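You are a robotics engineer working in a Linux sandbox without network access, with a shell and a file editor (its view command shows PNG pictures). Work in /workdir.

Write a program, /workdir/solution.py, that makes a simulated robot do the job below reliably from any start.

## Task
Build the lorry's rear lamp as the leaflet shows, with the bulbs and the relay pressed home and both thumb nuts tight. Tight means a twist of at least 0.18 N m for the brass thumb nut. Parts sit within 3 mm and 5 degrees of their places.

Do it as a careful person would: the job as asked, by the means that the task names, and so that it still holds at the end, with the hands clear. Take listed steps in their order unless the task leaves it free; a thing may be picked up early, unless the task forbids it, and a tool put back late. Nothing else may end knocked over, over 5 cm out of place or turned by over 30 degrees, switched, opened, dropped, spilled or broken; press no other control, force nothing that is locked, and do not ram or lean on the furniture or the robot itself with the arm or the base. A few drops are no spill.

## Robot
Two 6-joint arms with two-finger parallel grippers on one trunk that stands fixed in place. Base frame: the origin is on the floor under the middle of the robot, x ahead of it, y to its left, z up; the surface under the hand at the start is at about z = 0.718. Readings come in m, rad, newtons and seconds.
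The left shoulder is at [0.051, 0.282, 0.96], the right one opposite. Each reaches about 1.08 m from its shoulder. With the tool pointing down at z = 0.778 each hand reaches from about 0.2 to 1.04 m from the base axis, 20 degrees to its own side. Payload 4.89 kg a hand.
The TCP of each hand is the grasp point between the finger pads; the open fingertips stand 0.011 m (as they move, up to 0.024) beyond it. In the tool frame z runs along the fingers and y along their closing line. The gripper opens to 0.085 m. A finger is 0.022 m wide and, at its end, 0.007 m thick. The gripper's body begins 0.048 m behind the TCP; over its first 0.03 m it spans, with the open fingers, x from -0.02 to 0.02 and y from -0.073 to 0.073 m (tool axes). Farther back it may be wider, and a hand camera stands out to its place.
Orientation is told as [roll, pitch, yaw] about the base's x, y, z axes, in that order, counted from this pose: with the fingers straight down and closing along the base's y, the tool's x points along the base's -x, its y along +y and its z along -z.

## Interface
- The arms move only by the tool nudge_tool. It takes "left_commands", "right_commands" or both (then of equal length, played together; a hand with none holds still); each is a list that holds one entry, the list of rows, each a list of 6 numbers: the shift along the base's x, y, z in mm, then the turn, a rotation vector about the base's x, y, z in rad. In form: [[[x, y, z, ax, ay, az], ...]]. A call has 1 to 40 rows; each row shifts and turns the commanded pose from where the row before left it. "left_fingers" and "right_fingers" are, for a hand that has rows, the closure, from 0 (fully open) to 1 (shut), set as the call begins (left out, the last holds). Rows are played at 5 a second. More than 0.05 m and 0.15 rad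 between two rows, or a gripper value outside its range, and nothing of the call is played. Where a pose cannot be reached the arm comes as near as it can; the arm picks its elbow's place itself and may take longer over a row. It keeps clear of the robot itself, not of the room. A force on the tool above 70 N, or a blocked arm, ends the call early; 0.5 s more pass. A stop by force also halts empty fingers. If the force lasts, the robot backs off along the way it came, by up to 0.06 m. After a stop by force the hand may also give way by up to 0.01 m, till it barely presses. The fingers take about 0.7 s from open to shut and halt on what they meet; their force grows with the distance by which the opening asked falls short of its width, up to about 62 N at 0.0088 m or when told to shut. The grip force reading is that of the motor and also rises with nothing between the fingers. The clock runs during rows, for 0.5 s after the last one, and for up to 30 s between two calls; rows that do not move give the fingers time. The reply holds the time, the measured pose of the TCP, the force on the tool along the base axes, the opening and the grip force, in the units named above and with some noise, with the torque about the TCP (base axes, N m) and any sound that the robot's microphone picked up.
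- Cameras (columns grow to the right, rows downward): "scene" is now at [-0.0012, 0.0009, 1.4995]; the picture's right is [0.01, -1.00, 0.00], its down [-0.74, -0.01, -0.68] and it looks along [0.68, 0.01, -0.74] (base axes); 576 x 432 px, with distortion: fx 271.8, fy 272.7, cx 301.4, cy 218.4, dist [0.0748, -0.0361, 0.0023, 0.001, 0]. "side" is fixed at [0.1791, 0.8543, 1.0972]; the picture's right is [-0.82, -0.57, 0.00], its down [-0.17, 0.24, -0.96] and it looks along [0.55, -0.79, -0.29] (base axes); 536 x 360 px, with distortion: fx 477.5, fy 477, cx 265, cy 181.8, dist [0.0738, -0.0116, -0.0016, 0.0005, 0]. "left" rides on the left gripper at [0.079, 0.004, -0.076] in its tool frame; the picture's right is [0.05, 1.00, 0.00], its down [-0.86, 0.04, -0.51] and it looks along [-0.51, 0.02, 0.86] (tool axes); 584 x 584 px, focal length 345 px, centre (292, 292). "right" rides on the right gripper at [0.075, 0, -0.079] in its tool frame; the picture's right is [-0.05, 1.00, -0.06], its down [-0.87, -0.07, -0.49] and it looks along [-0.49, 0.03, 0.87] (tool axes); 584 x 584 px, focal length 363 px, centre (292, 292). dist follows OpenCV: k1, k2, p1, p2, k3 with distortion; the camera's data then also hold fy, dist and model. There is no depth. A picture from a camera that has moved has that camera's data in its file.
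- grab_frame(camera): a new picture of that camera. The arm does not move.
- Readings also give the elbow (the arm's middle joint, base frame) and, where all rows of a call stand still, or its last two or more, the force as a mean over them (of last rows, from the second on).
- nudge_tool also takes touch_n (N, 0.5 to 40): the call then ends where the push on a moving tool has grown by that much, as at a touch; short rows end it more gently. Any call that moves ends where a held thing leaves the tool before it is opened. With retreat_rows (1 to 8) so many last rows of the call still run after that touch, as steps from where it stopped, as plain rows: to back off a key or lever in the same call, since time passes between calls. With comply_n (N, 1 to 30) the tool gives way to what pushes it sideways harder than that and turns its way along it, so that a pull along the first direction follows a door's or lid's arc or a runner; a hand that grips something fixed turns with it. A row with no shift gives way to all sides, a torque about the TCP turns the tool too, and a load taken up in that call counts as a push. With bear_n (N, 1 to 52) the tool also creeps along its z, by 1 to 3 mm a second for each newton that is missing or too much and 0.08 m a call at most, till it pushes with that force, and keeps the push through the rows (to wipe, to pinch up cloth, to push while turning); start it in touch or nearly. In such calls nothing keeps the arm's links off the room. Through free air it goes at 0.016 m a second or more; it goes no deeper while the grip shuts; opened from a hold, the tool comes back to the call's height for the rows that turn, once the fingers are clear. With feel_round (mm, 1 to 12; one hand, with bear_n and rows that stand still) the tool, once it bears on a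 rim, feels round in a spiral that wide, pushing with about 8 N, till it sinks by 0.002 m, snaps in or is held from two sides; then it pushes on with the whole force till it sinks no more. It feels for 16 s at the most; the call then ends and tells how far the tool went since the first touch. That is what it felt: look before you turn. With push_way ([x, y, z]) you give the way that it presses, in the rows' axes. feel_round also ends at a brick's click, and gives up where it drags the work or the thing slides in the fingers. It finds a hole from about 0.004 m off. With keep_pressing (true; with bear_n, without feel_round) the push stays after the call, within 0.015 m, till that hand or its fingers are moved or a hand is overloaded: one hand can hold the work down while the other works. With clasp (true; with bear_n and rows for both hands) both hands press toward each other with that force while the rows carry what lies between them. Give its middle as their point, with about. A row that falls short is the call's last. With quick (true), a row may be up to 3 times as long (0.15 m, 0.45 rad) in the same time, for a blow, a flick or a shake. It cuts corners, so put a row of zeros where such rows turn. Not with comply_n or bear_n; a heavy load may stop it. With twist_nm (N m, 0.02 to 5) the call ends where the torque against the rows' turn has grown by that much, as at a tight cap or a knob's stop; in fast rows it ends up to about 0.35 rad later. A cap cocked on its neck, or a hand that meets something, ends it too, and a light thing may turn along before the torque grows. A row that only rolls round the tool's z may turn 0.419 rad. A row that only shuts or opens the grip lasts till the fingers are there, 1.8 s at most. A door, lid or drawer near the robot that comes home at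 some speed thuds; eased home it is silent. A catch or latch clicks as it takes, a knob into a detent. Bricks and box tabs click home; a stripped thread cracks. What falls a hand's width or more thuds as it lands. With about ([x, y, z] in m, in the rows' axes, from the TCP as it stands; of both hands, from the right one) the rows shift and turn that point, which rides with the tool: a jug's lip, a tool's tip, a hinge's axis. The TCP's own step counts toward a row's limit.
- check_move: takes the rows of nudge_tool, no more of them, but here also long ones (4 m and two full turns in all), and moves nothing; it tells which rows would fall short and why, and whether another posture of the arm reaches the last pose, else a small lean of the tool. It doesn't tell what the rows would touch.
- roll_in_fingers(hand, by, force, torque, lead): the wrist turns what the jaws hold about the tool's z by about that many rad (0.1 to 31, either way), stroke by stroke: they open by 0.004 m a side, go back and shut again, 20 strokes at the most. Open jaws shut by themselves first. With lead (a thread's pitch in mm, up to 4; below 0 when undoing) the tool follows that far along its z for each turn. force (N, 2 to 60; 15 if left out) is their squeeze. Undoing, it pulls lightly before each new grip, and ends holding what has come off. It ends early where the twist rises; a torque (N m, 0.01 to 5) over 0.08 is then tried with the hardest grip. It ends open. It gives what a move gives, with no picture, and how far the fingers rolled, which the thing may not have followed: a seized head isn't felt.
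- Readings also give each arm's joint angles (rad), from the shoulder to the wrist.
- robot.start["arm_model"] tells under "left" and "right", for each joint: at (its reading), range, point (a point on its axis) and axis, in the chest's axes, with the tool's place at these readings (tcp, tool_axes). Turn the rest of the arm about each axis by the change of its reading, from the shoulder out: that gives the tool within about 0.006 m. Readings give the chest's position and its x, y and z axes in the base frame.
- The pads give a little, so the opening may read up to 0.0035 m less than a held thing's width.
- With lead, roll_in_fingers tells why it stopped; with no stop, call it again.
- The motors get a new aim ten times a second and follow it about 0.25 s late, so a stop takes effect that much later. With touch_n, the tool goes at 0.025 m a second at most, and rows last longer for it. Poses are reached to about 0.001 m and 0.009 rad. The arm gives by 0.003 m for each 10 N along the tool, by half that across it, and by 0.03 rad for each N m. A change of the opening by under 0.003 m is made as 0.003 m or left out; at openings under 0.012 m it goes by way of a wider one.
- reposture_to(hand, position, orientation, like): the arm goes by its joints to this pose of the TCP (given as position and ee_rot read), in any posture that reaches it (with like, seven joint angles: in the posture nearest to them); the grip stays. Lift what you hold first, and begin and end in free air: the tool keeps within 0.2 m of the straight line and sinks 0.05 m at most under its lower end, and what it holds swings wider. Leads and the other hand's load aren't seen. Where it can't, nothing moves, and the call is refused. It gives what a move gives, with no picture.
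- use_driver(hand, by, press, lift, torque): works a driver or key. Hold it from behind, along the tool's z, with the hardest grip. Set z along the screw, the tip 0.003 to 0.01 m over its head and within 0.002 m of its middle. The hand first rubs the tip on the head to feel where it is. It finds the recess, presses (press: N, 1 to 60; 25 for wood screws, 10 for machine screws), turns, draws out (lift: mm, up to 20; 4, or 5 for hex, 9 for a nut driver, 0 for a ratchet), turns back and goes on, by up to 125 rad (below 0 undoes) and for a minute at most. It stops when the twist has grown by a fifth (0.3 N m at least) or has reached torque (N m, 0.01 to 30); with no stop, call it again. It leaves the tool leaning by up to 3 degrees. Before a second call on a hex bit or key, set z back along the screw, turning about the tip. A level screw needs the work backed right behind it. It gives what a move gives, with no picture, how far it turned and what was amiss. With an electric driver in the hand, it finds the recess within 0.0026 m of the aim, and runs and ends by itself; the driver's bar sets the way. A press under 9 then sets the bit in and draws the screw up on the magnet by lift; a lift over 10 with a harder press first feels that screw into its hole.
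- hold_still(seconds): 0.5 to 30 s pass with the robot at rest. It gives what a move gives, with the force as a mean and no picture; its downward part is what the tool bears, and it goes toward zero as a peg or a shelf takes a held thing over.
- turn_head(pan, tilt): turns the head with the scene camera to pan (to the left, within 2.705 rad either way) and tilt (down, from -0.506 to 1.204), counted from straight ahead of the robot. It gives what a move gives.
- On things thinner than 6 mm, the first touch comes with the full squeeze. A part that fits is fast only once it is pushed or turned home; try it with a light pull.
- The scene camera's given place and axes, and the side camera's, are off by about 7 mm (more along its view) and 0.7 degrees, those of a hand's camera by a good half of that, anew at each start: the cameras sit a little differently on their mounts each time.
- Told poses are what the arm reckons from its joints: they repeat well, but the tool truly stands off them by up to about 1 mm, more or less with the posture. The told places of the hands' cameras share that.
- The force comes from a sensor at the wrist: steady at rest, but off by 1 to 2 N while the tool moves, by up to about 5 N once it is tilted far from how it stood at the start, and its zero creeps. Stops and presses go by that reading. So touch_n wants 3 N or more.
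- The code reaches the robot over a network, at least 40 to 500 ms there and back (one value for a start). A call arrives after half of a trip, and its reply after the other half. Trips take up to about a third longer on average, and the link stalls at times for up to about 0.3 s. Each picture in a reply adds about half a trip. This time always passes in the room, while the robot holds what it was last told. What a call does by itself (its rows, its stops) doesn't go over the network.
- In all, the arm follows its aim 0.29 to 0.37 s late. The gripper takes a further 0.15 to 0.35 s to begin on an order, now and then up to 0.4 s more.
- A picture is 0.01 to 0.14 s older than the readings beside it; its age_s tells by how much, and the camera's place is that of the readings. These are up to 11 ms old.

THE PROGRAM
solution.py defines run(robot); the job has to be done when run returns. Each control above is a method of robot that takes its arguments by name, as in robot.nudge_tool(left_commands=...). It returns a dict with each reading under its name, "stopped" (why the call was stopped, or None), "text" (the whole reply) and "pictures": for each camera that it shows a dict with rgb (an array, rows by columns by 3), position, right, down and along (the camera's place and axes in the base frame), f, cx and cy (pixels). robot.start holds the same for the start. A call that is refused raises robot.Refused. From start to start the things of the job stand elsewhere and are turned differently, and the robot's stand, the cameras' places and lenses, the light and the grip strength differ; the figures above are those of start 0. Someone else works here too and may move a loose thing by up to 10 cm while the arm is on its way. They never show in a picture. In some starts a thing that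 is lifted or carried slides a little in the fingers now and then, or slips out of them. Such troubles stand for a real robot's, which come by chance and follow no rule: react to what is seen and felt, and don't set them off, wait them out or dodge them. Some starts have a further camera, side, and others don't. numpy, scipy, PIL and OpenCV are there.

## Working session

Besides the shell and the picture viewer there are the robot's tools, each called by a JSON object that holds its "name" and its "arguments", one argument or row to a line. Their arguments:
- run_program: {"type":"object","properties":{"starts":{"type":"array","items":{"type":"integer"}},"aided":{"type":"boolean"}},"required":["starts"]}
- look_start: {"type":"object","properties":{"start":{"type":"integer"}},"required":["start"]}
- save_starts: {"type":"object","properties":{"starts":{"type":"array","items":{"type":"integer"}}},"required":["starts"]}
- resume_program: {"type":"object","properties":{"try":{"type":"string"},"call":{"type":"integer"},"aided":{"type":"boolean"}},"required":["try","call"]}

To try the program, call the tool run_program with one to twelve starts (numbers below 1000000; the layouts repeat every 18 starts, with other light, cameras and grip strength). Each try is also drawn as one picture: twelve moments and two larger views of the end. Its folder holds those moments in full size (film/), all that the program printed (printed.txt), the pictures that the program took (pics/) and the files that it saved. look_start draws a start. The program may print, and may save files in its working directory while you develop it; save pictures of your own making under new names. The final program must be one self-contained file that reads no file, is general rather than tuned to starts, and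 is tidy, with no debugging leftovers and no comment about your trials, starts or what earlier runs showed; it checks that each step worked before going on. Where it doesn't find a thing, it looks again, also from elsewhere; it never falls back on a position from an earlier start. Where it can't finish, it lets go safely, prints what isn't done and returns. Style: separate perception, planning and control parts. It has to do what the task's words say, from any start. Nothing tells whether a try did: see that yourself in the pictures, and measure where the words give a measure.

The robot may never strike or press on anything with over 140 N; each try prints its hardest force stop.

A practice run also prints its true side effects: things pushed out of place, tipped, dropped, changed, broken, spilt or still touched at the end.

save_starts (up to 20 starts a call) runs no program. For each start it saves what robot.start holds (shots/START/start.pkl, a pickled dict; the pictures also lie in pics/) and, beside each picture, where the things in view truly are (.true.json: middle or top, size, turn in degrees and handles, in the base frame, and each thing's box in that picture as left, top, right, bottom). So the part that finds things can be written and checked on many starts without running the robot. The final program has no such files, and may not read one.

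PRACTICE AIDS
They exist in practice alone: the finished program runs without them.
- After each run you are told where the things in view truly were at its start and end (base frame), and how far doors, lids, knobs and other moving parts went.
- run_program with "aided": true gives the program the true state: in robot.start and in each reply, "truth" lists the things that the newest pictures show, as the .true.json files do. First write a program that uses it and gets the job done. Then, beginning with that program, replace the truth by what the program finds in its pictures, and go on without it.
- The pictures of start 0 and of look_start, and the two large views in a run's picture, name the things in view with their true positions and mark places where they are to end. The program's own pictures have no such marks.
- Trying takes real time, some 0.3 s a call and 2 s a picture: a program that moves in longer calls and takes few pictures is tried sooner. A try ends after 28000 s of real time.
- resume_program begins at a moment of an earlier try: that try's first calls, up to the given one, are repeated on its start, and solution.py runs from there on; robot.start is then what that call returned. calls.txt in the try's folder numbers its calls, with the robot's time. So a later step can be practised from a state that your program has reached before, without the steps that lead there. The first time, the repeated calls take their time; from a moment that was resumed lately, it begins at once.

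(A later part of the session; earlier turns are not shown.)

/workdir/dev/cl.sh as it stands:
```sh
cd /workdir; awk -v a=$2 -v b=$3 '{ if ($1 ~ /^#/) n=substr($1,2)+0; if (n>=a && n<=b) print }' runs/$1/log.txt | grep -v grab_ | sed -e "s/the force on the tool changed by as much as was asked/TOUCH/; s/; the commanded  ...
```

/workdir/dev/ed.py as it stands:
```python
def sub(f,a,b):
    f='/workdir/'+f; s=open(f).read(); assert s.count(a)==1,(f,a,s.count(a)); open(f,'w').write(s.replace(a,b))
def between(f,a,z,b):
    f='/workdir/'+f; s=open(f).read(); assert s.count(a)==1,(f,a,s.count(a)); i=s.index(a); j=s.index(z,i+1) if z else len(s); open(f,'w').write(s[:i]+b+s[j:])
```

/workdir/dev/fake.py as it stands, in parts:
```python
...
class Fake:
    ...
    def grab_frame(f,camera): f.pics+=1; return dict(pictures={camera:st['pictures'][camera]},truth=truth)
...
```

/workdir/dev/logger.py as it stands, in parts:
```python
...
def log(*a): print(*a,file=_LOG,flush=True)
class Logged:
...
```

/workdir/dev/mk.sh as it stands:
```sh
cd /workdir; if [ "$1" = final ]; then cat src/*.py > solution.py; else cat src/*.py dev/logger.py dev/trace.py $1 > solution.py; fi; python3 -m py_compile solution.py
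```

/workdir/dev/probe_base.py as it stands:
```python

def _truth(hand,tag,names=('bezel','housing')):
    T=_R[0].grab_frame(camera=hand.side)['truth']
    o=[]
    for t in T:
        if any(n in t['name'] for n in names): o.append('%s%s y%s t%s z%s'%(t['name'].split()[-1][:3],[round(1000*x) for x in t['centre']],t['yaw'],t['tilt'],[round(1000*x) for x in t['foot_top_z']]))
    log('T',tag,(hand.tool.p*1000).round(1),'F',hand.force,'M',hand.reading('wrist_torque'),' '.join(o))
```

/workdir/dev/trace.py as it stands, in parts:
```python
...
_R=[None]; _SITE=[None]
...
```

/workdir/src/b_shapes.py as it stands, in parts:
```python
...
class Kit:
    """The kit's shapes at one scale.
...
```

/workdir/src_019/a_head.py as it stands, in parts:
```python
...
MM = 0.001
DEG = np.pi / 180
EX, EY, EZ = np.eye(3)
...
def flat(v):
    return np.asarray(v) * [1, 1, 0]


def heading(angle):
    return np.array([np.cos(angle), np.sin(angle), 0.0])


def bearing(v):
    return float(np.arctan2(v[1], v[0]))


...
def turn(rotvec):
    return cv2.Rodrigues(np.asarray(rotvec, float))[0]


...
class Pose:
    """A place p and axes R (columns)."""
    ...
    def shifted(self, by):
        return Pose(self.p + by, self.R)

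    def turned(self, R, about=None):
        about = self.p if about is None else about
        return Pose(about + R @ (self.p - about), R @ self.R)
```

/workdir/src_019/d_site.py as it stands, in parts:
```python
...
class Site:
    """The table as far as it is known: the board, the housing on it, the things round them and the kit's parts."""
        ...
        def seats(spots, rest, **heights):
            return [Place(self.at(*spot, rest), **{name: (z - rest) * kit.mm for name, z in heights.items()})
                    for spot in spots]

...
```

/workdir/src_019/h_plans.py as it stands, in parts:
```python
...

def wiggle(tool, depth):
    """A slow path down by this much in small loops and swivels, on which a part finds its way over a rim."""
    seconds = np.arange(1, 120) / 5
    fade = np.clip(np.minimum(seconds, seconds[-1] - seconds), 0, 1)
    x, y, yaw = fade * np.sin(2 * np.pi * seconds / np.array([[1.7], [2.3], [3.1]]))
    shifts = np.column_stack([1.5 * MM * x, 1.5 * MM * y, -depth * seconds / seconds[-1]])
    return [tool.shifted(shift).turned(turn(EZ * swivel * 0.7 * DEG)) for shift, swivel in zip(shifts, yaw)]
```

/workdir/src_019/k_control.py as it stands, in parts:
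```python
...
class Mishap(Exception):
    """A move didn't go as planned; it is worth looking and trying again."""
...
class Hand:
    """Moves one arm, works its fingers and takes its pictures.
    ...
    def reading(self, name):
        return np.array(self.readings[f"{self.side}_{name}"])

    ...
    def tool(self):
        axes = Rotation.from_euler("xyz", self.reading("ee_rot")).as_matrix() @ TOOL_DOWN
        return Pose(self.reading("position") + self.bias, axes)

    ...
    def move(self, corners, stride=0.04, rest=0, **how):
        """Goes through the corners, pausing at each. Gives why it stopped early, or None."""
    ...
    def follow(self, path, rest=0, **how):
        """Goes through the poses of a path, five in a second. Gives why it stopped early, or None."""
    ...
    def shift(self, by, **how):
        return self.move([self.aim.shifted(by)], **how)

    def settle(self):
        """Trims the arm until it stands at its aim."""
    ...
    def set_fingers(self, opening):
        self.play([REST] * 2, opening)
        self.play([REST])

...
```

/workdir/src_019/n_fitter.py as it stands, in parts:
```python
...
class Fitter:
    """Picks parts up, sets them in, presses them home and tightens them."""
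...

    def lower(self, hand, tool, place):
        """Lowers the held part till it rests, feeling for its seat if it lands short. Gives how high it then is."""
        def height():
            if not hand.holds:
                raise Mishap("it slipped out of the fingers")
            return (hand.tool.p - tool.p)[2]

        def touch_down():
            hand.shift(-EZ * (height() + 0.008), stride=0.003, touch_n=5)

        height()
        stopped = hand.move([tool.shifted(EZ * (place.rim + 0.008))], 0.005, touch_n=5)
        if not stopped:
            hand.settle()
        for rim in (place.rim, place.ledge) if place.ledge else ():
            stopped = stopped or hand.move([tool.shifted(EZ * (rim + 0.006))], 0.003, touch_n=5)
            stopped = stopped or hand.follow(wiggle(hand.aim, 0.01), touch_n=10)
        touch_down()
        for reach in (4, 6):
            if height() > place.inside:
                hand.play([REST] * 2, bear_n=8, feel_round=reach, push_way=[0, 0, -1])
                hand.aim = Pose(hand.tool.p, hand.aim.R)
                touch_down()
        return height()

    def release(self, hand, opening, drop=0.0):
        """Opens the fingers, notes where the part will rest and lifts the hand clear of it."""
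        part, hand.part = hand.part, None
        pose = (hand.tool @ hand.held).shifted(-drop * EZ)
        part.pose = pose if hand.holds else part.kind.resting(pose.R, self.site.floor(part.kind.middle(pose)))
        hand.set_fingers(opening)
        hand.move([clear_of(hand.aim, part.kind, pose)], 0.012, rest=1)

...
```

{"name": "resume_program", "arguments": {
  "try": "020_start205",
  "call": 398,
  "aided": true
}}

```text
start 205: the program ran to its end; ended at 750 s after 49 calls; force stops 0; side effects: rear bezel is still touched; picture: runs/023_start205/film.png
truly, at the start (base frame, m): lamp reflector middle [0.665, 0.425, 0.73], turned 94.0 degrees; amber lamp lens middle [0.627, -0.394, 0.752], turned 62.0 degrees; lamp reflector middle [0.529, 0.196, 0.73], turned 144.0 degrees; red lamp lens middle [0.779, -0.408, 0.751], turned -81.0 degrees; lamp reflector middle [0.756, 0.444, 0.73], turned -140.0 degrees; white lamp lens middle [0.608, -0.216, 0.754], turned 11.0 degrees; chrome lamp bezel middle [0.846, -0.019, 0.741], turned 109.0 degrees; lamp bulb middle [0.8, 0.303, 0.737], turned -7.0 degrees; lamp bulb middle [0.662, 0.189, 0.737], turned 176.0 degrees; lamp bulb middle [0.882, 0.407, 0.728], turned -39.0 degrees; brass thumb nut middle [0.963, -0.405, 0.725], turned -9.0 degrees; brass thumb nut middle [0.852, -0.183, 0.734], turned -159.0 degrees; flasher relay middle [0.924, -0.267, 0.731], turned 120.0 degrees; rear lamp housing middle [0.691, -0.001, 0.747], turned -92.0 degrees; lamp kit board middle [0.744, -0.002, 0.73], turned -92.0 degrees
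truly, at the end (base frame, m): lamp reflector middle [0.711, -0.08, 0.755], turned 27.0 degrees; amber lamp lens middle [0.717, 0.078, 0.77], turned 170.0 degrees; lamp reflector middle [0.718, 0.078, 0.755], turned 126.0 degrees; red lamp lens middle [0.714, -0.001, 0.77], turned -76.0 degrees; lamp reflector middle [0.714, -0.001, 0.755], turned 170.0 degrees; white lamp lens middle [0.711, -0.08, 0.77], turned 52.0 degrees; chrome lamp bezel middle [0.714, 0.0, 0.751], turned 88.0 degrees; lamp bulb middle [0.717, 0.078, 0.766], turned 30.0 degrees; lamp bulb middle [0.715, -0.001, 0.766], turned 150.0 degrees; lamp bulb middle [0.712, -0.08, 0.766], turned 58.0 degrees; brass thumb nut middle [0.963, -0.405, 0.725], turned -9.0 degrees; brass thumb nut middle [0.853, -0.183, 0.734], turned -159.0 degrees; flasher relay middle [0.924, -0.267, 0.731], turned 120.0 degrees; rear lamp housing middle [0.691, -0.001, 0.747], turned -92.0 degrees; lamp kit board middle [0.744, -0.002, 0.73], turned -92.0 degrees; lamp leaflet middle [1.021, -0.012, 0.85], turned -92.0 degrees
```

```bash
cd /workdir; grep -E '^T |TOUCH|stopped' runs/023_start205/log.txt | tr -s ' ' | cut -c1-330
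```

```text
dict_keys(['stopped', 'text', 'time', 'left_position', 'left_ee_rot', 'left_wrist_force', 'left_wrist_torque', 'left_opening', 'left_gripper_force', 'left_joint angles', 'left_elbow', 'right_position', 'right_ee_rot', 'right_wrist_force', 'right_wrist_torque', 'right_opening', 'right_gripper_force', 'right_joint angles', 'right_
T start [717.7 -5.7 827.7] F [ 0.5 0.5 -1.5] M [-0.08 0.07 0. ] len[717, 77, 770] y169.0 t0 z[742, 797] len[715, -3, 770] y-78.0 t0 z[742, 797] len[711, -81, 770] y53.0 t0 z[742, 797] bez[715, -2, 818] y88.0 t0 z[812, 823] hou[691, -1, 747] y-92.0 t0 z[726, 768]
T w1 [716.6 -4. 804.4] F [ 0.9 0.1 -1.8] M [-0.08 0.07 -0.01] len[718, 78, 770] y172.0 t0 z[742, 797] len[714, -1, 770] y-76.0 t0 z[742, 797] len[711, -80, 770] y54.0 t0 z[742, 798] bez[714, 0, 795] y87.0 t2 z[784, 805] hou[691, -1, 747] y-92.0 t0 z[726, 768]
T 42 [716.6 -4.2 800.5] F [ 0.7 -0.2 -1.4] M [0.01 0.05 0.02] bez[714, 0, 790] y87.0 t2 z[779, 802] hou[691, -1, 747] y-92.0 t0 z[726, 768]
T 38 [716.6 -4.5 796.2] F [ 1. 0. -1.1] M [-0.04 0.11 0.01] bez[714, 0, 786] y87.0 t2 z[775, 798] hou[691, -1, 747] y-92.0 t0 z[726, 768]
T 34 [716.7 -4.4 791.9] F [ 0.2 0.1 -1.4] M [-0.05 0. 0.01] bez[714, 0, 782] y87.0 t2 z[771, 793] hou[691, -1, 747] y-92.0 t0 z[726, 768]
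T 30 [716.7 -4.5 788.3] F [ 0.5 0.5 -1.9] M [-0.07 0.06 0.01] bez[714, -1, 778] y87.0 t2 z[767, 790] hou[691, -1, 747] y-92.0 t0 z[726, 768]
T 28 [716.8 -4.4 785.7] F [ 0.7 0.2 -0.8] M [0.02 0.13 0.04] bez[714, -1, 776] y87.0 t2 z[766, 785] hou[691, -1, 747] y-92.0 t0 z[726, 768]
T w2 [717.8 -4.4 785.1] F [ 0.3 -0.1 -1.8] M [-0.01 0.06 0.01] bez[715, 0, 775] y87.0 t1 z[768, 782] hou[691, -1, 747] y-92.0 t0 z[726, 768]
T w2 [715.7 -4.5 784.1] F [ 2.5 -1.8 -1.3] M [-0.12 0.07 0.19] bez[713, -1, 774] y87.0 t1 z[766, 782] hou[691, -1, 747] y-92.0 t0 z[726, 768]
T w2 [717.7 -4.5 782.1] F [-0.4 -2.9 -1.1] M [0.02 0.07 0.05] bez[715, -1, 772] y88.0 t1 z[766, 779] hou[691, -1, 747] y-92.0 t0 z[726, 768]
T w2 [716.5 -4.5 781.5] F [ 1.1 -4.2 -0.4] M [-0.09 0.05 -0.03] bez[714, -1, 772] y87.0 t1 z[765, 778] hou[691, -1, 747] y-92.0 t0 z[726, 768]
T w2 [717.2 -4.1 779.8] F [-0.9 -4.5 -0.4] M [-0.06 0.04 0.46] bez[715, -1, 770] y88.0 t0 z[765, 775] hou[691, -1, 747] y-92.0 t0 z[726, 768]
T w2 [717.5 -4.1 778.6] F [ 0.6 -5.7 -0.1] M [-0.12 0.09 0.29] bez[715, -1, 769] y88.0 t1 z[763, 775] hou[691, -1, 747] y-92.0 t0 z[726, 768]
T w2 [716.1 -4. 777.9] F [ 2. -4.5 -1.3] M [-0.11 -0.01 0. ] bez[714, -1, 768] y88.0 t1 z[762, 775] hou[691, -1, 747] y-92.0 t0 z[726, 768]
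T w2 [717.4 -3.7 776. ] F [ 0.3 -2.4 -1.3] M [-0.12 0.06 0.04] bez[715, -1, 766] y88.0 t0 z[760, 772] hou[691, -1, 747] y-92.0 t0 z[726, 768]
T w2 [716.4 -3.9 774.9] F [ 3.3 -2.2 -0.9] M [-0.09 -0.02 0.45] bez[714, 0, 765] y88.0 t0 z[760, 771] hou[691, -1, 747] y-92.0 t0 z[726, 768]
T w2 [716.7 -3.7 774.3] F [ 1.6 0.3 -1.8] M [-0.15 0. 0.18] bez[714, 0, 765] y88.0 t0 z[759, 771] hou[691, -1, 747] y-92.0 t0 z[726, 768]
T 15 [716.3 -3.9 771.4] F [ 1.9 -1.6 -0.6] M [-0.11 0.03 0.23] bez[714, -1, 761] y88.0 t1 z[754, 769] hou[691, -1, 747] y-92.0 t0 z[726, 768]
T 12 [716.2 -3.9 767.7] F [ 2.7 -2.2 -0.9] M [-0.14 0.09 0.31] bez[714, -1, 758] y88.0 t2 z[747, 769] hou[691, -1, 747] y-92.0 t0 z[726, 768]
T 9 [717. -4. 766.4] F [ 1.3 -2.3 1.7] M [-0.15 0.02 0.24] bez[714, -1, 756] y88.0 t2 z[746, 767] hou[691, -1, 747] y-92.0 t0 z[726, 768]
T 6 [716.9 -3.9 763. ] F [ 1.5 -2.5 0.6] M [-0.05 0.11 0.19] bez[715, 0, 753] y88.0 t1 z[746, 761] hou[691, -1, 747] y-92.0 t0 z[726, 768]
T 3 [716.4 -3.6 761.1] F [-0.2 -0.9 3.5] M [-0.03 0.1 0.26] bez[714, 0, 751] y88.0 t0 z[746, 756] hou[691, -1, 747] y-92.0 t0 z[726, 768]
#48 nudge {'touch_n': 5} 2rows r t750 p[716.4 -3.6 761.1] r[ 0. 0. -62.] F[ 1. -0.4 0.6] T[0.02 0.1 0.24] op70.3 g26 stopped in row 2 (right hand): the force on the tool changed by as much as was asked
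T 0 [716.4 -3.6 761.1] F [ 1. -0.4 0.6] M [0.02 0.1 0.24] bez[714, 0, 751] y88.0 t0 z[746, 756] hou[691, -1, 747] y-92.0 t0 z[726, 768]
```

```bash
cd /workdir; for r in 013_start61 013_start62 ; do n=$(awk '/STEP bezel/{f=1} f&&/^INHAND/{print substr($2,2); exit}' runs/$r/log.txt); sh dev/cl.sh $r $((n+1)) $((n+14)) 150 | tr -s ' '; awk '/STEP bezel/{f=1} /STEP thumb/{f=0} f&&!/^#/' runs/$r/log.txt | grep -vE '^(HOUS|LETGO|INH)' | cut -c1-100; done
```

```text
#494 {touch_n: 5} 2rows r t837 p[716.4 0.6 820. ] r[-0.2 0.2 58.2] F[-0.5 0.5 -0.2] T[-0.04 -0.05 -0.02] op70.3 g28
#495 2rows r t838 p[716.7 1.6 819.8] r[ 0.2 0.4 58.2] F[-0.7 0.1 -0.2] T[ 0.01 -0.11 0. ] op70.3 g28
#496 {touch_n: 5} 1rows r t840 p[716.7 1.7 818. ] r[ 0.2 0.4 58.2] F[-0.8 0.2 -0.7] T[-0.01 -0.12 0.01] op70.3 g28
#497 {touch_n: 10} 40rows r t848 p[715.5 2.5 813.6] r[ 0.2 0.4 58.1] F[-1.4 0.4 -0.9] T[-0.04 -0.2 0.01] op70.3 g28
#498 {touch_n: 10} 40rows r t857 p[717.7 2.2 809.7] r[ 0.3 0.3 58.5] F[-0.7 0. -0.6] T[ 0.02 -0.1 0. ] op70.3 g27
#499 {touch_n: 10} 39rows r t866 p[715.9 3.1 806.1] r[ 0.2 0.2 58.3] F[-1.2 0.4 -0.9] T[-0.14 -0.22 0.02] op70.3 g28
#500 {touch_n: 5} 7rows r t867 p[716.3 3.6 799.6] r[ 0.2 0.1 58.3] F[-0.6 1.2 0. ] T[-0.07 -0.18 0. ] op70.3 g26 @ 5 : TOUCH
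#501 {touch_n: 5} 16rows r t869 p[716.6 2.9 798.8] r[ 0.2 0.2 58.2] F[-0.3 1.2 0.7] T[-0.15 -0.09 -0.06] op70.3 g26 @ 3 : TOUCH
#502 {bear_n: 8, feel_round: 4} 2rows r t875 p[717.2 1.6 782.2] r[ 0.7 0.5 57. ] F[-0.8 0.4 1.1] T[ 0.01 -0.12 -0.06] op70.1 g24 {[0.0005, -0.0011, -0
#503 {touch_n: 5} 10rows r t876 p[717.2 1.6 782.1] r[ 0.7 0.5 57.1] F[-0.8 0.6 1.4] T[-0.01 -0.1 -0.04] op70.1 g24 @ 3 : TOUCH
#504 {bear_n: 8, feel_round: 6} 2rows r t883 p[715.8 1.1 771. ] r[ 0.7 -1.3 55.7] F[-1. 0.3 2.6] T[-0.12 -0.16 0.07] op69.6 g24 {[-0.0015, -0.0002, -0
#505 {touch_n: 5} 7rows r t884 p[715.7 1. 771. ] r[ 0.7 -1.3 55.7] F[-0.9 0. 1.5] T[ 0.13 -0.14 0. ] op69.6 g24 @ 3 : TOUCH
LOWER #505 [-1.1 -0.4 10.5]
#506 1rows r t885 p[715.7 1. 771.4] r[ 0.7 -1.3 55.7] F[-1.1 0.4 0.1] T[-0.06 -0.18 -0.01] op69.6 g24
#507 {f: 0.0} 2rows r t887 p[715.7 1. 771.5] r[ 0.7 -1.3 55.7] F[-1. 0.2 1.3] T[-0.04 -0.14 0.01] op85.2 g0
==== STEP bezel  #481 t814
EXAMINE #485 bezel at[ 13.3 158.2 -0.3] t0 err[ 0.2 -0.2 0.7] T0 s0.44
PLAN bezel R c1.1 tilt0/0 w71 op85/85 seat
SEEN #488 bezel at[ 13.3 158.2 -0.3] t0 err[ 0.2 -0.2 0.7] T0 s0.42 [-0.1 -0.2 -0.1]
LOWER #505 [-1.1 -0.4 10.5]
SEEN #512 bezel at[ 0.1 24.3 9. ] t0 err[ 0.7 0.1 -11.1] T4 s0.15 [ 0.4 -0.8 -0.2]
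#373 {touch_n: 5} 2rows r t653 p[ 763.8 -129.4 813.9] r[-0.2 -0.1 53.3] F[-0.2 0.7 -1.4] T[-0.1 -0.01 0.04] op68.0 g20
#374 {touch_n: 5} 1rows r t654 p[ 763.8 -129.4 811.5] r[-0.2 -0.1 53.3] F[ 0. 0.1 -1.7] T[0. 0.03 0.02] op68.0 g19
#375 {touch_n: 10} 40rows r t662 p[ 762.2 -129.1 808.1] r[-0.2 -0.2 53.2] F[ 0.1 0.2 -2.1] T[-0.01 0.05 0.02] op68.0 g20
#376 {touch_n: 10} 40rows r t671 p[ 763.7 -128.7 803.3] r[ 0. -0.1 53.9] F[ 0. 0.1 -2. ] T[-0.01 0.02 0.01] op68.0 g20
#377 {touch_n: 10} 39rows r t680 p[ 763.1 -127.8 800. ] r[-0.3 0.2 53.4] F[-0.3 -0.3 -1.1] T[0.09 0.06 0.05] op68.0 g19
#378 {touch_n: 5} 6rows r t681 p[ 763.4 -128.2 795.8] r[-0.3 0.2 53.3] F[-0.3 0. 0.4] T[-0.01 0.02 -0.05] op68.0 g19 @ 4 : TOUCH
#379 {touch_n: 5} 16rows r t682 p[ 763.3 -128.2 795.5] r[-0.3 0.2 53.3] F[ 0.4 0.4 -0.4] T[-0.04 0.09 -0.02] op67.6 g19 @ 3 : TOUCH
#380 {bear_n: 8, feel_round: 4} 2rows r t688 p[ 763.5 -129.4 776.1] r[-1.4 0.4 52.2] F[ 0.1 -0.7 0.7] T[0.04 0.09 0.06] op67.6 g17 {[0.0, -0.0009, -0.
#381 {touch_n: 5} 10rows r t689 p[ 763.3 -129.3 775.7] r[-1.4 0.4 52.2] F[-1. -0.1 -0.3] T[ 0.02 -0.09 0.03] op67.6 g17 @ 3 : TOUCH
#382 {bear_n: 8, feel_round: 6} 2rows r t696 p[ 762.5 -129.1 764.4] r[-1.3 -1.5 49.7] F[ 0.7 0.9 -0.3] T[-0.09 0.01 -0.03] op67.2 g18 {[-0.0009, 0.000
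#383 {touch_n: 5} 6rows r t698 p[ 763.1 -128.9 763.9] r[-1.3 -1.4 49.7] F[0.4 0.5 0.6] T[-0.07 0.07 -0.03] op67.2 g18 @ 3 : TOUCH
LOWER #383 [-0.3 0.2 7.3]
#384 1rows r t699 p[ 762.9 -129. 764.4] r[-1.2 -1.4 49.8] F[ 0.1 -0.2 -1.8] T[0. 0.05 0.02] op67.2 g18
#385 {f: 0.008} 2rows r t701 p[ 762.9 -129. 764.4] r[-1.2 -1.4 49.8] F[ 0.2 0. -0.4] T[-0.01 0.03 0.03] op84.8 g0
#386 1rows r t702 p[ 762.9 -129. 764.4] r[-1.2 -1.4 49.8] F[ 0.1 0. -0.2] T[0. 0.02 0.03] op84.8 g0
==== STEP bezel  #357 t628
EXAMINE #361 bezel at[ 0. 156.6 0.1] t0 err[-0.8 0.3 0.2] T0 s0.42
PLAN bezel R c1.0 tilt0/0 w68 op84/84 seat
SEEN #365 bezel at[ 0. 156.6 0.1] t0 err[-0.8 0.3 0.2] T0 s0.40 [-0.1 -0.3 -0.2]
LOWER #383 [-0.3  0.2  7.3]
SEEN #390 bezel at[-0.3 24.6 9. ] t0 err[-1.1 -0.5 -1.3] T0 s0.31 [0.3 0.1 0.2]
```

```bash
cd /workdir; cat dev/probe_base.py > dev/e31.py; cat >> dev/e31.py <<'EOF'
def wig(tool, depth, secs, amp=1.0):
    seconds = np.arange(1, int(secs*5)) / 5
    fade = np.clip(np.minimum(seconds, seconds[-1] - seconds), 0, 1)*amp
    x, y, yaw = fade * np.sin(2 * np.pi * seconds / np.array([[1.7], [2.3], [3.1]]))
    shifts = np.column_stack([1.5 * MM * x, 1.5 * MM * y, -depth * seconds / seconds[-1]])
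    return [tool.shifted(shift).turned(turn(EZ * swivel * 0.7 * DEG)) for shift, swivel in zip(shifts, yaw)]
def run(robot):
    _R[0]=r=Logged(robot)
    st=dict(robot.start)
    st['pictures']={'right':r.grab_frame(camera='right')['pictures']['right']}
    hand=Hand(r,'right',st); z0=0.760; home=hand.aim; W=0.0700; along=heading(88*DEG)
    def state():
        T=r.grab_frame(camera='right')['truth']; b=[t for t in T if 'bezel' in t['name']][0]; L=[t for t in T if 'red' in t['name']][0]
        return b,L
    def tag(s):
        b,L=state(); return '%s%.0f/%.1f'%('!' if s else '',(b['centre'][2]-0.751)*1000,(np.ptp(b['foot_top_z'])-0.0098)/0.315/DEG)
    rng=np.random.default_rng(3)
    for trial in range(12):
        v='ABC'[trial%3]
        if trial%3==0: off=np.r_[heading(rng.uniform(0,6.3))*1.3*MM]; dy=rng.choice([-.3,.3])*DEG
        hand.move([home,home.shifted(along*0.013)],0.01,rest=1); hand.shift(-EZ*0.025,stride=0.002,touch_n=12)
        hand.set_fingers(W+0.008); hand.set_fingers(W-0.004 if v=='A' else W-0.014); g=float(hand.reading('gripper_force'))
        hand.move([home.shifted(along*0.013),home],0.01,rest=1); hand.settle()
        b,L=state(); err=flat(np.array(L['centre'])-b['centre']); z0=hand.tool.p[2]-(b['centre'][2]-0.751)
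        aim=home.shifted(err+off).turned(turn(EZ*dy))
        def to(h): return Pose(np.r_[aim.p[:2],z0+h*MM],aim.R)
        hand.move([to(60)],0.005); hand.settle(); o=[tag(0)]
        s=hand.move([to(57)],0.003,touch_n=5) or hand.follow(wiggle(hand.aim,0.01),touch_n=10); o.append(tag(s))
        if not s:
            s=hand.follow(wig(hand.aim,0.018,16,0.7),touch_n=10) if v=='C' else hand.move([to(29)],0.003,touch_n=5); o.append(tag(s))
        if not s: s=hand.follow(wiggle(hand.aim,0.01),touch_n=10); o.append(tag(s))
        if not s:
            s=hand.follow(wig(hand.aim,0.024,20,0.7),touch_n=8) if v=='C' else hand.move([to(-8)],0.003,touch_n=5); o.append(tag(s))
        log('R',v,'g%.0f'%g,(off*1000).round(1),' '.join(o),'yaw',b['yaw'])
        up=home.p[2]-hand.aim.p[2]
        hand.follow(wig(hand.aim,-up,up*500,0.6),touch_n=15)
EOF
sh dev/mk.sh dev/e31.py
```

```text
(no output)
```

{"name": "resume_program", "arguments": {
  "try": "020_start205",
  "call": 398,
  "aided": true
}}

```text
start 205: the program ran to its end; ended at 1827 s after 337 calls; force stops 0; side effects: none; picture: runs/024_start205/film.png
truly, at the start (base frame, m): lamp reflector middle [0.665, 0.425, 0.73], turned 94.0 degrees; amber lamp lens middle [0.627, -0.394, 0.752], turned 62.0 degrees; lamp reflector middle [0.529, 0.196, 0.73], turned 144.0 degrees; red lamp lens middle [0.779, -0.408, 0.751], turned -81.0 degrees; lamp reflector middle [0.756, 0.444, 0.73], turned -140.0 degrees; white lamp lens middle [0.608, -0.216, 0.754], turned 11.0 degrees; chrome lamp bezel middle [0.846, -0.019, 0.741], turned 109.0 degrees; lamp bulb middle [0.8, 0.303, 0.737], turned -7.0 degrees; lamp bulb middle [0.662, 0.189, 0.737], turned 176.0 degrees; lamp bulb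 middle [0.882, 0.407, 0.728], turned -39.0 degrees; brass thumb nut middle [0.963, -0.405, 0.725], turned -9.0 degrees; brass thumb nut middle [0.852, -0.183, 0.734], turned -159.0 degrees; flasher relay middle [0.924, -0.267, 0.731], turned 120.0 degrees; rear lamp housing middle [0.691, -0.001, 0.747], turned -92.0 degrees; lamp kit board middle [0.744, -0.002, 0.73], turned -92.0 degrees
truly, at the end (base frame, m): amber lamp lens middle [0.728, 0.09, 0.77], turned 169.0 degrees; red lamp lens middle [0.718, 0.012, 0.77], turned -74.0 degrees; white lamp lens middle [0.71, -0.067, 0.77], turned 43.0 degrees; chrome lamp bezel middle [0.718, 0.012, 0.751], turned 84.0 degrees; brass thumb nut middle [0.963, -0.405, 0.725], turned -9.0 degrees; brass thumb nut middle [0.852, -0.183, 0.734], turned -159.0 degrees; flasher relay middle [0.924, -0.267, 0.731], turned 120.0 degrees; rear lamp housing middle [0.695, 0.015, 0.747], turned -96.0 degrees; lamp kit board middle [0.744, -0.003, 0.73], turned -92.0 degrees; lamp leaflet middle [1.021, -0.012, 0.85], turned -92.0 degrees
```

```bash
cd /workdir; grep -E '^R ' runs/024_start205/log.txt | tr -s ' ' | cut -c1-330
```

```text
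R A g27 [1.1 0.7 0. ] 60/0.2 44/2.0 27/2.2 15/3.1 !11/4.6 yaw 88.0
R B g1 [1.1 0.7 0. ] 0/0.0 0/0.0 0/0.0 0/0.0 0/0.0 yaw 83.0
R C g2 [1.1 0.7 0. ] 0/0.0 0/0.0 0/0.0 0/0.0 0/0.0 yaw 83.0
R A g0 [ 0.4 -1.2 0. ] 0/0.0 0/0.0 0/0.0 0/0.0 0/0.0 yaw 83.0
R B g3 [ 0.4 -1.2 0. ] 0/0.0 0/0.0 0/0.0 0/0.0 0/0.0 yaw 84.0
R C g0 [ 0.4 -1.2 0. ] 0/0.0 0/0.0 0/0.0 0/0.0 0/0.0 yaw 84.0
R A g0 [-1.1 -0.7 0. ] 0/0.0 0/0.0 0/0.0 0/0.0 0/0.0 yaw 84.0
R B g2 [-1.1 -0.7 0. ] 0/0.0 0/0.0 0/0.0 0/0.0 0/0.0 yaw 84.0
R C g0 [-1.1 -0.7 0. ] 0/0.0 0/0.0 0/0.0 0/0.0 0/0.0 yaw 84.0
R A g0 [-1.2 0.5 0. ] 0/0.0 0/0.0 0/0.0 0/0.0 0/0.0 yaw 84.0
R B g2 [-1.2 0.5 0. ] 0/0.0 0/0.0 0/0.0 0/0.0 0/0.0 yaw 84.0
R C g1 [-1.2 0.5 0. ] 0/0.0 0/0.0 0/0.0 0/0.0 0/0.0 yaw 84.0
```

```bash
cd /workdir; for r in $(ls runs | grep -E '^01[356]_'); do [ -f runs/$r/log.txt ] || continue; awk -v r=$r '/STEP bezel/{f=1} /STEP thumb/{f=0} f&&/^(LOWER|NOTSEEN|DRAW|!!|EXAMINE|SEEN)/{s=s" | "$0; if($1=="LOWER"){gsub(/\]/,"");if($NF>4)p=1}} END{if(p)print r s}' runs/$r/log.txt | sed -E 's/#[0-9]+ //g; s/bezel //g; s/\| EXAMINE[^|]*\| SEEN[^|]*//; s/at\[[^]]* ([-0-9.]+) ?\]/z\1/g; s/err\[[^]]* ([-0-9.]+) ?\]/e\1/g; s/(s0\.[0-9]+) \[[^]]*\]/\1/g' | cut -c1-400; done
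```

```text
013_start58 | LOWER [0.5 0.2 4.9] | SEEN z9. t0 e-1.2 T0 s0.42
013_start59 | LOWER [ 1.8  3.1 19.4] | NOTSEEN z9. t0 e-1.2 T0 s0.00 | EXAMINE z9. t0 e-1.2 T0 s0.32
013_start61 | LOWER [-1.1 -0.4 10.5] | SEEN z9. t0 e-11.1 T4 s0.15
013_start62 | LOWER [-0.3  0.2  7.3] | SEEN z9. t0 e-1.3 T0 s0.31
015_start70 | LOWER [-0.7  1.8  9. ] | NOTSEEN z9. t0 e-11.3 T4 s0.00 | EXAMINE z20.7 t4 e0.1 T4 s0.36 | SEEN z20.7 t4 e0.1 T4 s0.46 | DRAW True | LOWER [-0.4  1.2  0.5] | SEEN z9. t0 e-0.3 T0 s0.38
015_start76 | LOWER [-2.3  2.   5.7] | NOTSEEN z9. t0 e-1. T0 s0.00 | EXAMINE z9. t0 e-1. T0 s0.34
015_start78 | LOWER [-0.5  2.   4.4] | SEEN z9. t0 e-1.1 T0 s0.30
015_start87 | LOWER [-2.7 -0.5 10.9] | SEEN z9. t0 e-0.4 T0 s0.40
016_start104 | LOWER [0.  0.5 6. ] | NOTSEEN z9. t0 e-0.4 T0 s0.00 | EXAMINE z9. t0 e-0.4 T0 s0.41
016_start96 | LOWER [-1.3  2.4  7.7] | SEEN z9. t0 e-0.1 T0 s0.39
```

```bash
cd /workdir; python3 - <<'EOF'
s=open('dev/e31.py').read()
s=s.replace("""    for trial in range(12):
        v='ABC'[trial%3]
        if trial%3==0: off=""","""    for trial in range(10):
        v='BD'[trial%2]
        if trial%2==0: off=""")
s=s.replace("s=hand.move([to(57)],0.003,touch_n=5) or hand.follow(wiggle(hand.aim,0.01),touch_n=10); o.append(tag(s))",
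"s=hand.move([to(57)],0.003,touch_n=5) or hand.follow(wig(hand.aim,0.01,24,0.5 if v=='D' else 1),touch_n=10); o.append(tag(s))")
i=s.index("        up=home.p[2]")
s=s[:i]+"""        hand.set_fingers(0.085); b,L=state(); log('R released',tag(0))
        grip=Pose(np.array(b['centre'])+rel,turn(EZ*(b['yaw']-88)*DEG)@R0)
        hand.move([grip],0.005); hand.settle(); hand.set_fingers(W-0.014)
        home=Pose(np.r_[grip.p[:2],home.p[2]],grip.R); hand.move([home],0.003,rest=1)
        if state()[0]['centre'][2]<0.8: log('R lost'); return
"""
s=s.replace("    rng=np.random.default_rng(3)","    rng=np.random.default_rng(3); rel=home.p-state()[0]['centre']; R0=home.R")
open('dev/e32.py','w').write(s)
EOF
sh dev/mk.sh dev/e32.py
```

```text
(no output)
```

{"name": "resume_program", "arguments": {
  "try": "020_start205",
  "call": 398,
  "aided": true
}}

```text
start 205: the program ran to its end; ended at 1418 s after 325 calls; force stops 0; side effects: rear bezel is still touched; picture: runs/025_start205/film.png
truly, at the start (base frame, m): lamp reflector middle [0.665, 0.425, 0.73], turned 94.0 degrees; amber lamp lens middle [0.627, -0.394, 0.752], turned 62.0 degrees; lamp reflector middle [0.529, 0.196, 0.73], turned 144.0 degrees; red lamp lens middle [0.779, -0.408, 0.751], turned -81.0 degrees; lamp reflector middle [0.756, 0.444, 0.73], turned -140.0 degrees; white lamp lens middle [0.608, -0.216, 0.754], turned 11.0 degrees; chrome lamp bezel middle [0.846, -0.019, 0.741], turned 109.0 degrees; lamp bulb middle [0.8, 0.303, 0.737], turned -7.0 degrees; lamp bulb middle [0.662, 0.189, 0.737], turned 176.0 degrees; lamp bulb middle [0.882, 0.407, 0.728], turned -39.0 degrees; brass thumb nut middle [0.963, -0.405, 0.725], turned -9.0 degrees; brass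 thumb nut middle [0.852, -0.183, 0.734], turned -159.0 degrees; flasher relay middle [0.924, -0.267, 0.731], turned 120.0 degrees; rear lamp housing middle [0.691, -0.001, 0.747], turned -92.0 degrees; lamp kit board middle [0.744, -0.002, 0.73], turned -92.0 degrees
truly, at the end (base frame, m): amber lamp lens middle [0.718, 0.078, 0.77], turned 177.0 degrees; red lamp lens middle [0.714, -0.001, 0.77], turned -70.0 degrees; white lamp lens middle [0.71, -0.08, 0.77], turned 42.0 degrees; chrome lamp bezel middle [0.714, -0.002, 0.818], turned 87.0 degrees; brass thumb nut middle [0.963, -0.405, 0.725], turned -9.0 degrees; brass thumb nut middle [0.852, -0.183, 0.734], turned -159.0 degrees; flasher relay middle [0.924, -0.267, 0.731], turned 120.0 degrees; rear lamp housing middle [0.691, 0.0, 0.747], turned -93.0 degrees; lamp kit board middle [0.744, -0.002, 0.73], turned -92.0 degrees; lamp leaflet middle [1.021, -0.012, 0.85], turned -92.0 degrees
truly, parts that move: brown carton back bottom flap turns from 90 (shut) to 0 (open) degrees: 0 at the start, 0 to 0 on the way, 0 at the end
```

```bash
cd /workdir; grep -E '^R ' runs/025_start205/log.txt | tr -s ' ' | cut -c1-330
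```

```text
R B g55 [1.1 0.7 0. ] 60/0.0 45/0.4 27/0.4 15/0.6 !0/0.0 yaw 88.0
R released 0/0.0
R D g55 [1.1 0.7 0. ] 60/0.0 45/0.4 27/0.4 15/0.8 !7/0.2 yaw 88.0
R released 0/0.0
R B g54 [ 0.4 -1.2 0. ] 60/0.6 45/0.6 27/0.4 16/0.4 !9/0.9 yaw 87.0
R released 0/0.0
R D g55 [ 0.4 -1.2 0. ] 60/0.0 45/0.0 27/0.2 15/1.9 !0/0.2 yaw 87.0
R released 0/0.0
R B g55 [-1.1 -0.7 0. ] 60/0.6 46/1.1 !36/6.4 yaw 87.0
R released 0/0.0
R D g55 [-1.1 -0.7 0. ] 60/0.0 46/0.4 27/0.4 16/2.9 !11/4.6 yaw 87.0
R released 11/4.2
R B g54 [-1.2 0.5 0. ] 60/0.4 47/1.3 !46/0.9 yaw 86.0
R released 0/0.0
R D g55 [-1.2 0.5 0. ] 61/0.6 46/0.6 !42/8.8 yaw 87.0
R released 0/0.0
R B g54 [-1.3 0.2 0. ] 60/0.6 45/2.4 !40/5.3 yaw 87.0
R released 0/0.0
R D g55 [-1.3 0.2 0. ] 61/0.6 46/0.4 !37/8.9 yaw 87.0
R released 0/0.0
```

```bash
cd /workdir; python3 - <<'EOF'
s=open('dev/e32.py').read()
i=s.index("    for trial in range(10):")
s=s[:i]+"""    def hyaw():
        T=r.grab_frame(camera='right')['truth']; a,w=[np.array([t for t in T if c in t['name']][0]['centre']) for c in ('amber','white')]
        return bearing(a-w)
    for trial in range(18):
        v='EFG'[trial%3]
        if trial%3==0: off=np.r_[heading(trial/3*1.05)*1.1*MM]
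        sq=W-0.004 if v=='E' else W-0.014
        if trial:
            b,L=state(); grip=Pose(np.array(b['centre'])+rel,turn(EZ*(hyaw()-87.6*DEG))@R0)
            hand.move([grip],0.005); hand.settle(); hand.set_fingers(W-0.014)
            home=Pose(np.r_[grip.p[:2],home.p[2]],grip.R); hand.move([home],0.003,rest=1)
            if state()[0]['centre'][2]<0.8: log('R lost'); return
        hand.move([home,home.shifted(along*0.013)],0.01,rest=1); hand.shift(-EZ*0.025,stride=0.002,touch_n=12)
        hand.set_fingers(W+0.008); hand.set_fingers(sq); g=float(hand.reading('gripper_force'))
        hand.move([home.shifted(along*0.013),home],0.01,rest=1); hand.settle()
        b,L=state(); err=flat(np.array(L['centre'])-b['centre']); z0=hand.tool.p[2]-(b['centre'][2]-0.751)
        aim=home.shifted(err+off)
        def to(h): return Pose(np.r_[aim.p[:2],z0+h*MM],aim.R)
        hand.move([to(60)],0.005); hand.settle(); o=[tag(0)]
        s=hand.move([to(57)],0.003,touch_n=5)
        if v!='F': s=s or hand.follow(wiggle(hand.aim,0.01),touch_n=10); o.append(tag(s))
        if not s: s=hand.move([to(-8 if v=='G' else 28)],0.003,touch_n=5); o.append(tag(s))
        hand.set_fingers(0.085)
        log('R',v,'g%.0f'%g,(off*1000).round(1),' '.join(o),'yaw',b['yaw'],'released',tag(0),hand.heard)
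"""
open('dev/e33.py','w').write(s)
EOF
sh dev/mk.sh dev/e33.py
```

```text
(no output)
```

{"name": "resume_program", "arguments": {
  "try": "020_start205",
  "call": 398,
  "aided": true
}}

```text
start 205: the program ran to its end; ended at 1574 s after 498 calls; force stops 0; side effects: none; picture: runs/026_start205/film.png
truly, at the start (base frame, m): lamp reflector middle [0.665, 0.425, 0.73], turned 94.0 degrees; amber lamp lens middle [0.627, -0.394, 0.752], turned 62.0 degrees; lamp reflector middle [0.529, 0.196, 0.73], turned 144.0 degrees; red lamp lens middle [0.779, -0.408, 0.751], turned -81.0 degrees; lamp reflector middle [0.756, 0.444, 0.73], turned -140.0 degrees; white lamp lens middle [0.608, -0.216, 0.754], turned 11.0 degrees; chrome lamp bezel middle [0.846, -0.019, 0.741], turned 109.0 degrees; lamp bulb middle [0.8, 0.303, 0.737], turned -7.0 degrees; lamp bulb middle [0.662, 0.189, 0.737], turned 176.0 degrees; lamp bulb middle [0.882, 0.407, 0.728], turned -39.0 degrees; brass thumb nut middle [0.963, -0.405, 0.725], turned -9.0 degrees; brass thumb nut middle [0.852, -0.183, 0.734], turned -159.0 degrees; flasher relay middle [0.924, -0.267, 0.731], turned 120.0 degrees; rear lamp housing middle [0.691, -0.001, 0.747], turned -92.0 degrees; lamp kit board middle [0.744, -0.002, 0.73], turned -92.0 degrees
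truly, at the end (base frame, m): amber lamp lens middle [0.718, 0.077, 0.77], turned 177.0 degrees; red lamp lens middle [0.715, -0.003, 0.77], turned -77.0 degrees; white lamp lens middle [0.712, -0.082, 0.77], turned 55.0 degrees; chrome lamp bezel middle [0.715, -0.002, 0.751], turned 88.0 degrees; brass thumb nut middle [0.963, -0.405, 0.725], turned -9.0 degrees; brass thumb nut middle [0.853, -0.183, 0.734], turned -159.0 degrees; flasher relay middle [0.924, -0.267, 0.731], turned 120.0 degrees; rear lamp housing middle [0.691, -0.001, 0.747], turned -92.0 degrees; lamp kit board middle [0.744, -0.002, 0.73], turned -92.0 degrees; lamp leaflet middle [1.021, -0.012, 0.85], turned -92.0 degrees; brown carton back bottom flap middle [0.433, -0.059, 0.423], turned to 0.0 degrees (shut 90.0, open 0.0)
truly, parts that move: brown carton back bottom flap turns from 90 (shut) to 0 (open) degrees: 0 at the start, 0 to 0 on the way, 0 at the end
```

```bash
cd /workdir; grep -E '^R ' runs/026_start205/log.txt | tr -s ' ' | cut -c1-330; grep -o "'heard[^}]*" runs/02[56]_start205/log.txt | sort | uniq -c
```

```text
R E g26 [1.1 0. 0. ] 59/0.0 44/1.7 26/1.7 yaw 87.0 released 11/4.4 
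R F g55 [1.1 0. 0. ] 61/0.6 !38/6.8 yaw 87.0 released 0/0.0 
R G g55 [1.1 0. 0. ] 60/0.0 45/0.0 !21/0.4 yaw 88.0 released 0/0.0 
R E g27 [0.5 1. 0. ] 60/0.0 45/1.3 !36/6.2 yaw 88.0 released 0/0.0 
R F g55 [0.5 1. 0. ] 59/0.0 !46/0.0 yaw 88.0 released 0/0.0 
R G g55 [0.5 1. 0. ] 60/0.6 45/1.3 !22/0.0 yaw 89.0 released 22/0.0 
R E g27 [-0.6 0.9 0. ] 60/0.2 45/3.5 !36/6.2 yaw 88.0 released 22/0.8 
R F g54 [-0.6 0.9 0. ] 60/0.4 !46/0.2 yaw 87.0 released 0/0.0 
R G g55 [-0.6 0.9 0. ] 60/0.4 45/0.6 !22/0.0 yaw 88.0 released 22/0.0 
R E g27 [-1.1 -0. 0. ] 59/0.0 44/3.5 !37/7.7 yaw 88.0 released 0/0.0 
R F g55 [-1.1 -0. 0. ] 60/-0.1 28/0.4 yaw 89.0 released 0/0.0 
R G g55 [-1.1 -0. 0. ] 60/0.2 45/0.8 !33/8.2 yaw 88.0 released 0/0.0 
R E g27 [-0.5 -1. 0. ] 60/0.6 45/2.4 !33/10.9 yaw 88.0 released 31/10.4 
R F g55 [-0.5 -1. 0. ] 59/0.0 !44/4.4 yaw 87.0 released 0/0.0 
R G g55 [-0.5 -1. 0. ] 60/0.4 46/0.2 !11/4.6 yaw 88.0 released 11/4.6 
R E g26 [ 0.6 -0.9 0. ] 59/0.2 45/2.6 !37/6.4 yaw 87.0 released 0/0.0 
R F g55 [ 0.6 -0.9 0. ] 60/0.0 !46/4.9 yaw 88.0 released 0/0.0 
R G g55 [ 0.6 -0.9 0. ] 60/0.0 45/0.2 !0/0.0 yaw 88.0 released 0/0.0 
```

```bash
cd /workdir; cut -c1-900 runs/021_start200/printed.txt | head; cat runs/021_start200/solution.py | head; head -3 runs/021_start200/calls.txt; tail -2 runs/021_start200/calls.txt
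```

```text
{'position': [0.7997, -0.1462, 0.8097], 'ee_rot': [-0.075, -0.66, -0.15], 'wrist_force': [0.4, -0.2, -0.6], 'mean force': [0.83, 0.94, 6.48], 'wrist_torque': [0.07, -0.05, 0.0], 'opening': 0.0245, 'gripper_force': 28.2} stopped in row 2 (left hand): the force on the tool passed its limit at 182 N (the readings are from after the stop); the commanded pose is now the measured one None time: 485.1
left_position: [0.7997, -0.1462, 0.8097]
left_ee_rot: [-0.075, -0.66, -0.15]
left_wrist_force: [0.4, -0.2, -0.6]
left_mean force: [0.83, 0.94, 6.48]
left_wrist_torque: [0.07, -0.05, 0.0]
left_opening: 0.0245
left_gripper_force: 28.2
left_joint angl
[('flector', [0.795, -0.059, 0.749], 0), ('flector', [0.792, -0.139, 0.749], 0), ('flector', [0.799, 0.02, 0.749], 0), ('mp bulb', [0.795, -0.059, 0.76], 0), ('mp bulb', [0.799, 0.02, 0.76], 0), ('mp bulb', [0.803, -0.146, 0.792], 10), ('housing', [0.772, -0.058, 0.742], 0)]
def run(robot):
    s = robot.start
    print({k[5:]: s[k] for k in s if k.startswith("left") and "joint" not in k and "elbow" not in k}, s.get("stopped"), s.get("heard"), s["text"][:260])
    print([(t["name"][-7:], t["centre"], t["tilt"]) for t in robot.grab_frame(camera="left")["truth"] if "bulb" in t["name"] or "housing" in t["name"] or "refl" in t["name"]])
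1 2.4 s nudge_tool
2 4.9 s nudge_tool
3 4.9 s grab_frame
296 485.1 s nudge_tool
297 485.2 s grab_frame
```

```bash
cd /workdir; python3 - <<'EOF'
exec(open('/workdir/dev/ed.py').read())
between('src/n_fitter.py','    def lower(self','    def release(self','''    def lower(self, hand, tool, place):
        """Lowers the held part till it rests, and again a little aside if it lands short. Gives how high it then is."""
        def height():
            if not hand.holds:
                raise Mishap("it slipped out of the fingers")
            return (hand.tool.p - tool.p)[2]

        def touch_down():
            hand.shift(-EZ * (height() + 0.008), stride=0.002, touch_n=5)

        height()
        stopped = hand.move([tool.shifted(EZ * (place.rim + 0.008))], 0.005, touch_n=5)
        if not stopped:
            hand.settle()
        for rim in (place.rim, place.ledge) if place.ledge else ():
            stopped = stopped or hand.move([tool.shifted(EZ * (rim + 0.006))], 0.003, touch_n=5)
            stopped = stopped or hand.follow(wiggle(hand.aim, 0.01), touch_n=10)
        touch_down()
        for aside in () if place.ledge else spiral():
            if height() > place.inside:
                up = max(height(), place.rim) + 2.5 * MM
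                hand.move([hand.aim.shifted(EZ * (up - height())), tool.shifted(EZ * up + aside)], 0.004, touch_n=7)
                touch_down()
        return height()

''')
sub('src/h_plans.py','''def wiggle(tool, depth):''','''def spiral():
    """Level shifts that spread evenly outward over a few millimetres."""
    return [0.7 * MM * np.sqrt(count) * heading(count * 137.5 * DEG) for count in range(1, 27)]


def wiggle(tool, depth):''')
EOF
cat dev/probe_base.py > dev/e34.py; cat >> dev/e34.py <<'EOF'
def run(robot):
    _R[0]=r=Logged(robot)
    st=dict(robot.start)
    st['pictures']={'left':r.grab_frame(camera='left')['pictures']['left']}
    hand=Hand(r,'left',st); hand.width=hand.opening
    def state():
        T=r.grab_frame(camera='left')['truth']
        return [min([t for t in T if n in t['name']],key=lambda t:t['centre'][1]) for n in ('bulb','reflector')]
    kit=Kit(0.99); place=Site(Pose(),kit).seats[kit.bulb][0]
    b,f=state(); tool=hand.aim.shifted(-EZ*(b['centre'][2]-0.762))
    lower=Fitter.lower.__closure__; lower=[c.cell_contents for c in lower if getattr(c.cell_contents,'__name__','')=='lower'][0]
    for trial in range(12):
        hand.shift(EZ*(tool.p[2]+0.028-hand.aim.p[2]),stride=0.005,rest=1); hand.settle()
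        b,f=state(); off=heading(trial*2.1)*(1.5+trial%3*0.6)*MM*(trial>0)
        goal=Pose(flat(hand.tool.p+np.array(f['centre'])-b['centre'])+off+EZ*(hand.tool.p[2]-b['centre'][2]+0.762),tool.R) if trial else tool
        n=r.n; h=lower(None,hand,goal,place); n=r.n-n; b2,f2=state()
        log('R',(off*1000).round(1),'calls',n,'h%.1f'%(h*1000),'true%.0f'%((b2['centre'][2]-0.762)*1000),'tilt',b['tilt'],b2['tilt'],f2['centre'])
EOF
sh dev/mk.sh dev/e34.py
```

```text
(no output)
```

{"name": "resume_program", "arguments": {
  "try": "019_start200",
  "call": 295,
  "aided": true
}}

```text
start 200: the program ran to its end; ended at 818 s after 240 calls; force stops 0; side effects: rear reflector1 is still touched; rear bulb2 is still touched; picture: runs/027_start200/film.png
truly, at the start (base frame, m): lamp reflector middle [0.827, 0.376, 0.725], turned 173.0 degrees; amber lamp lens middle [0.849, -0.431, 0.748], turned -146.0 degrees; lamp reflector middle [0.658, 0.092, 0.725], turned -43.0 degrees; red lamp lens middle [0.758, -0.393, 0.748], turned 86.0 degrees; lamp reflector middle [0.964, 0.226, 0.734], turned -171.0 degrees; white lamp lens middle [0.644, -0.295, 0.744], turned -4.0 degrees; chrome lamp bezel middle [0.931, -0.06, 0.736], turned 81.0 degrees; lamp bulb middle [0.872, 0.14, 0.731], turned 119.0 degrees; lamp bulb middle [0.9, 0.263, 0.731], turned -56.0 degrees; lamp bulb middle [0.817, 0.135, 0.731], turned 170.0 degrees; brass thumb nut middle [0.936, -0.258, 0.728], turned -68.0 degrees; brass thumb nut middle [1.015, -0.355, 0.719], turned -147.0 degrees; flasher relay middle [0.822, -0.262, 0.735], turned -127.0 degrees; rear lamp housing middle [0.78, -0.062, 0.742], turned -93.0 degrees; teal bike shorts middle [0.769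, -0.633, 0.745], its own corners (two of the hem, then the upper outer ends) [[0.722, -0.621, 0.713], [0.723, -0.739, 0.713], [0.831, -0.758, 0.716], [0.863, -0.61, 0.715]], the middle of its top edge [0.787, -0.711, 0.713], 19% lying open; lamp kit board middle [0.834, -0.064, 0.724], turned -93.0 degrees
truly, at the end (base frame, m): lamp reflector middle [0.804, -0.063, 0.749], turned 109.0 degrees; amber lamp lens middle [0.849, -0.431, 0.748], turned -146.0 degrees; lamp reflector middle [0.8, -0.143, 0.75], turned -30.0 degrees; red lamp lens middle [0.758, -0.393, 0.748], turned 86.0 degrees; lamp reflector middle [0.807, 0.017, 0.749], turned 158.0 degrees; white lamp lens middle [0.644, -0.295, 0.744], turned -4.0 degrees; chrome lamp bezel middle [0.931, -0.06, 0.736], turned 81.0 degrees; lamp bulb middle [0.804, -0.063, 0.76], turned 145.0 degrees; lamp bulb middle [0.808, 0.016, 0.76], turned 42.0 degrees; lamp bulb middle [0.799, -0.144, 0.766], turned 145.0 degrees; brass thumb nut middle [0.936, -0.258, 0.728], turned -68.0 degrees; brass thumb nut middle [1.015, -0.355, 0.719], turned -147.0 degrees; flasher relay middle [0.822, -0.262, 0.735], turned -133.0 degrees; rear lamp housing middle [0.78, -0.062, 0.742], turned -93.0 degrees; lamp kit board middle [0.834, -0.064, 0.724], turned -93.0 degrees; lamp leaflet middle [1.103, -0.076, 0.844], turned -93.0 degrees
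truly, parts that move: brown carton left bottom flap turns from 90 (shut) to 0 (open) degrees: 0 at the start, 0 to 0 on the way, 0 at the end
```

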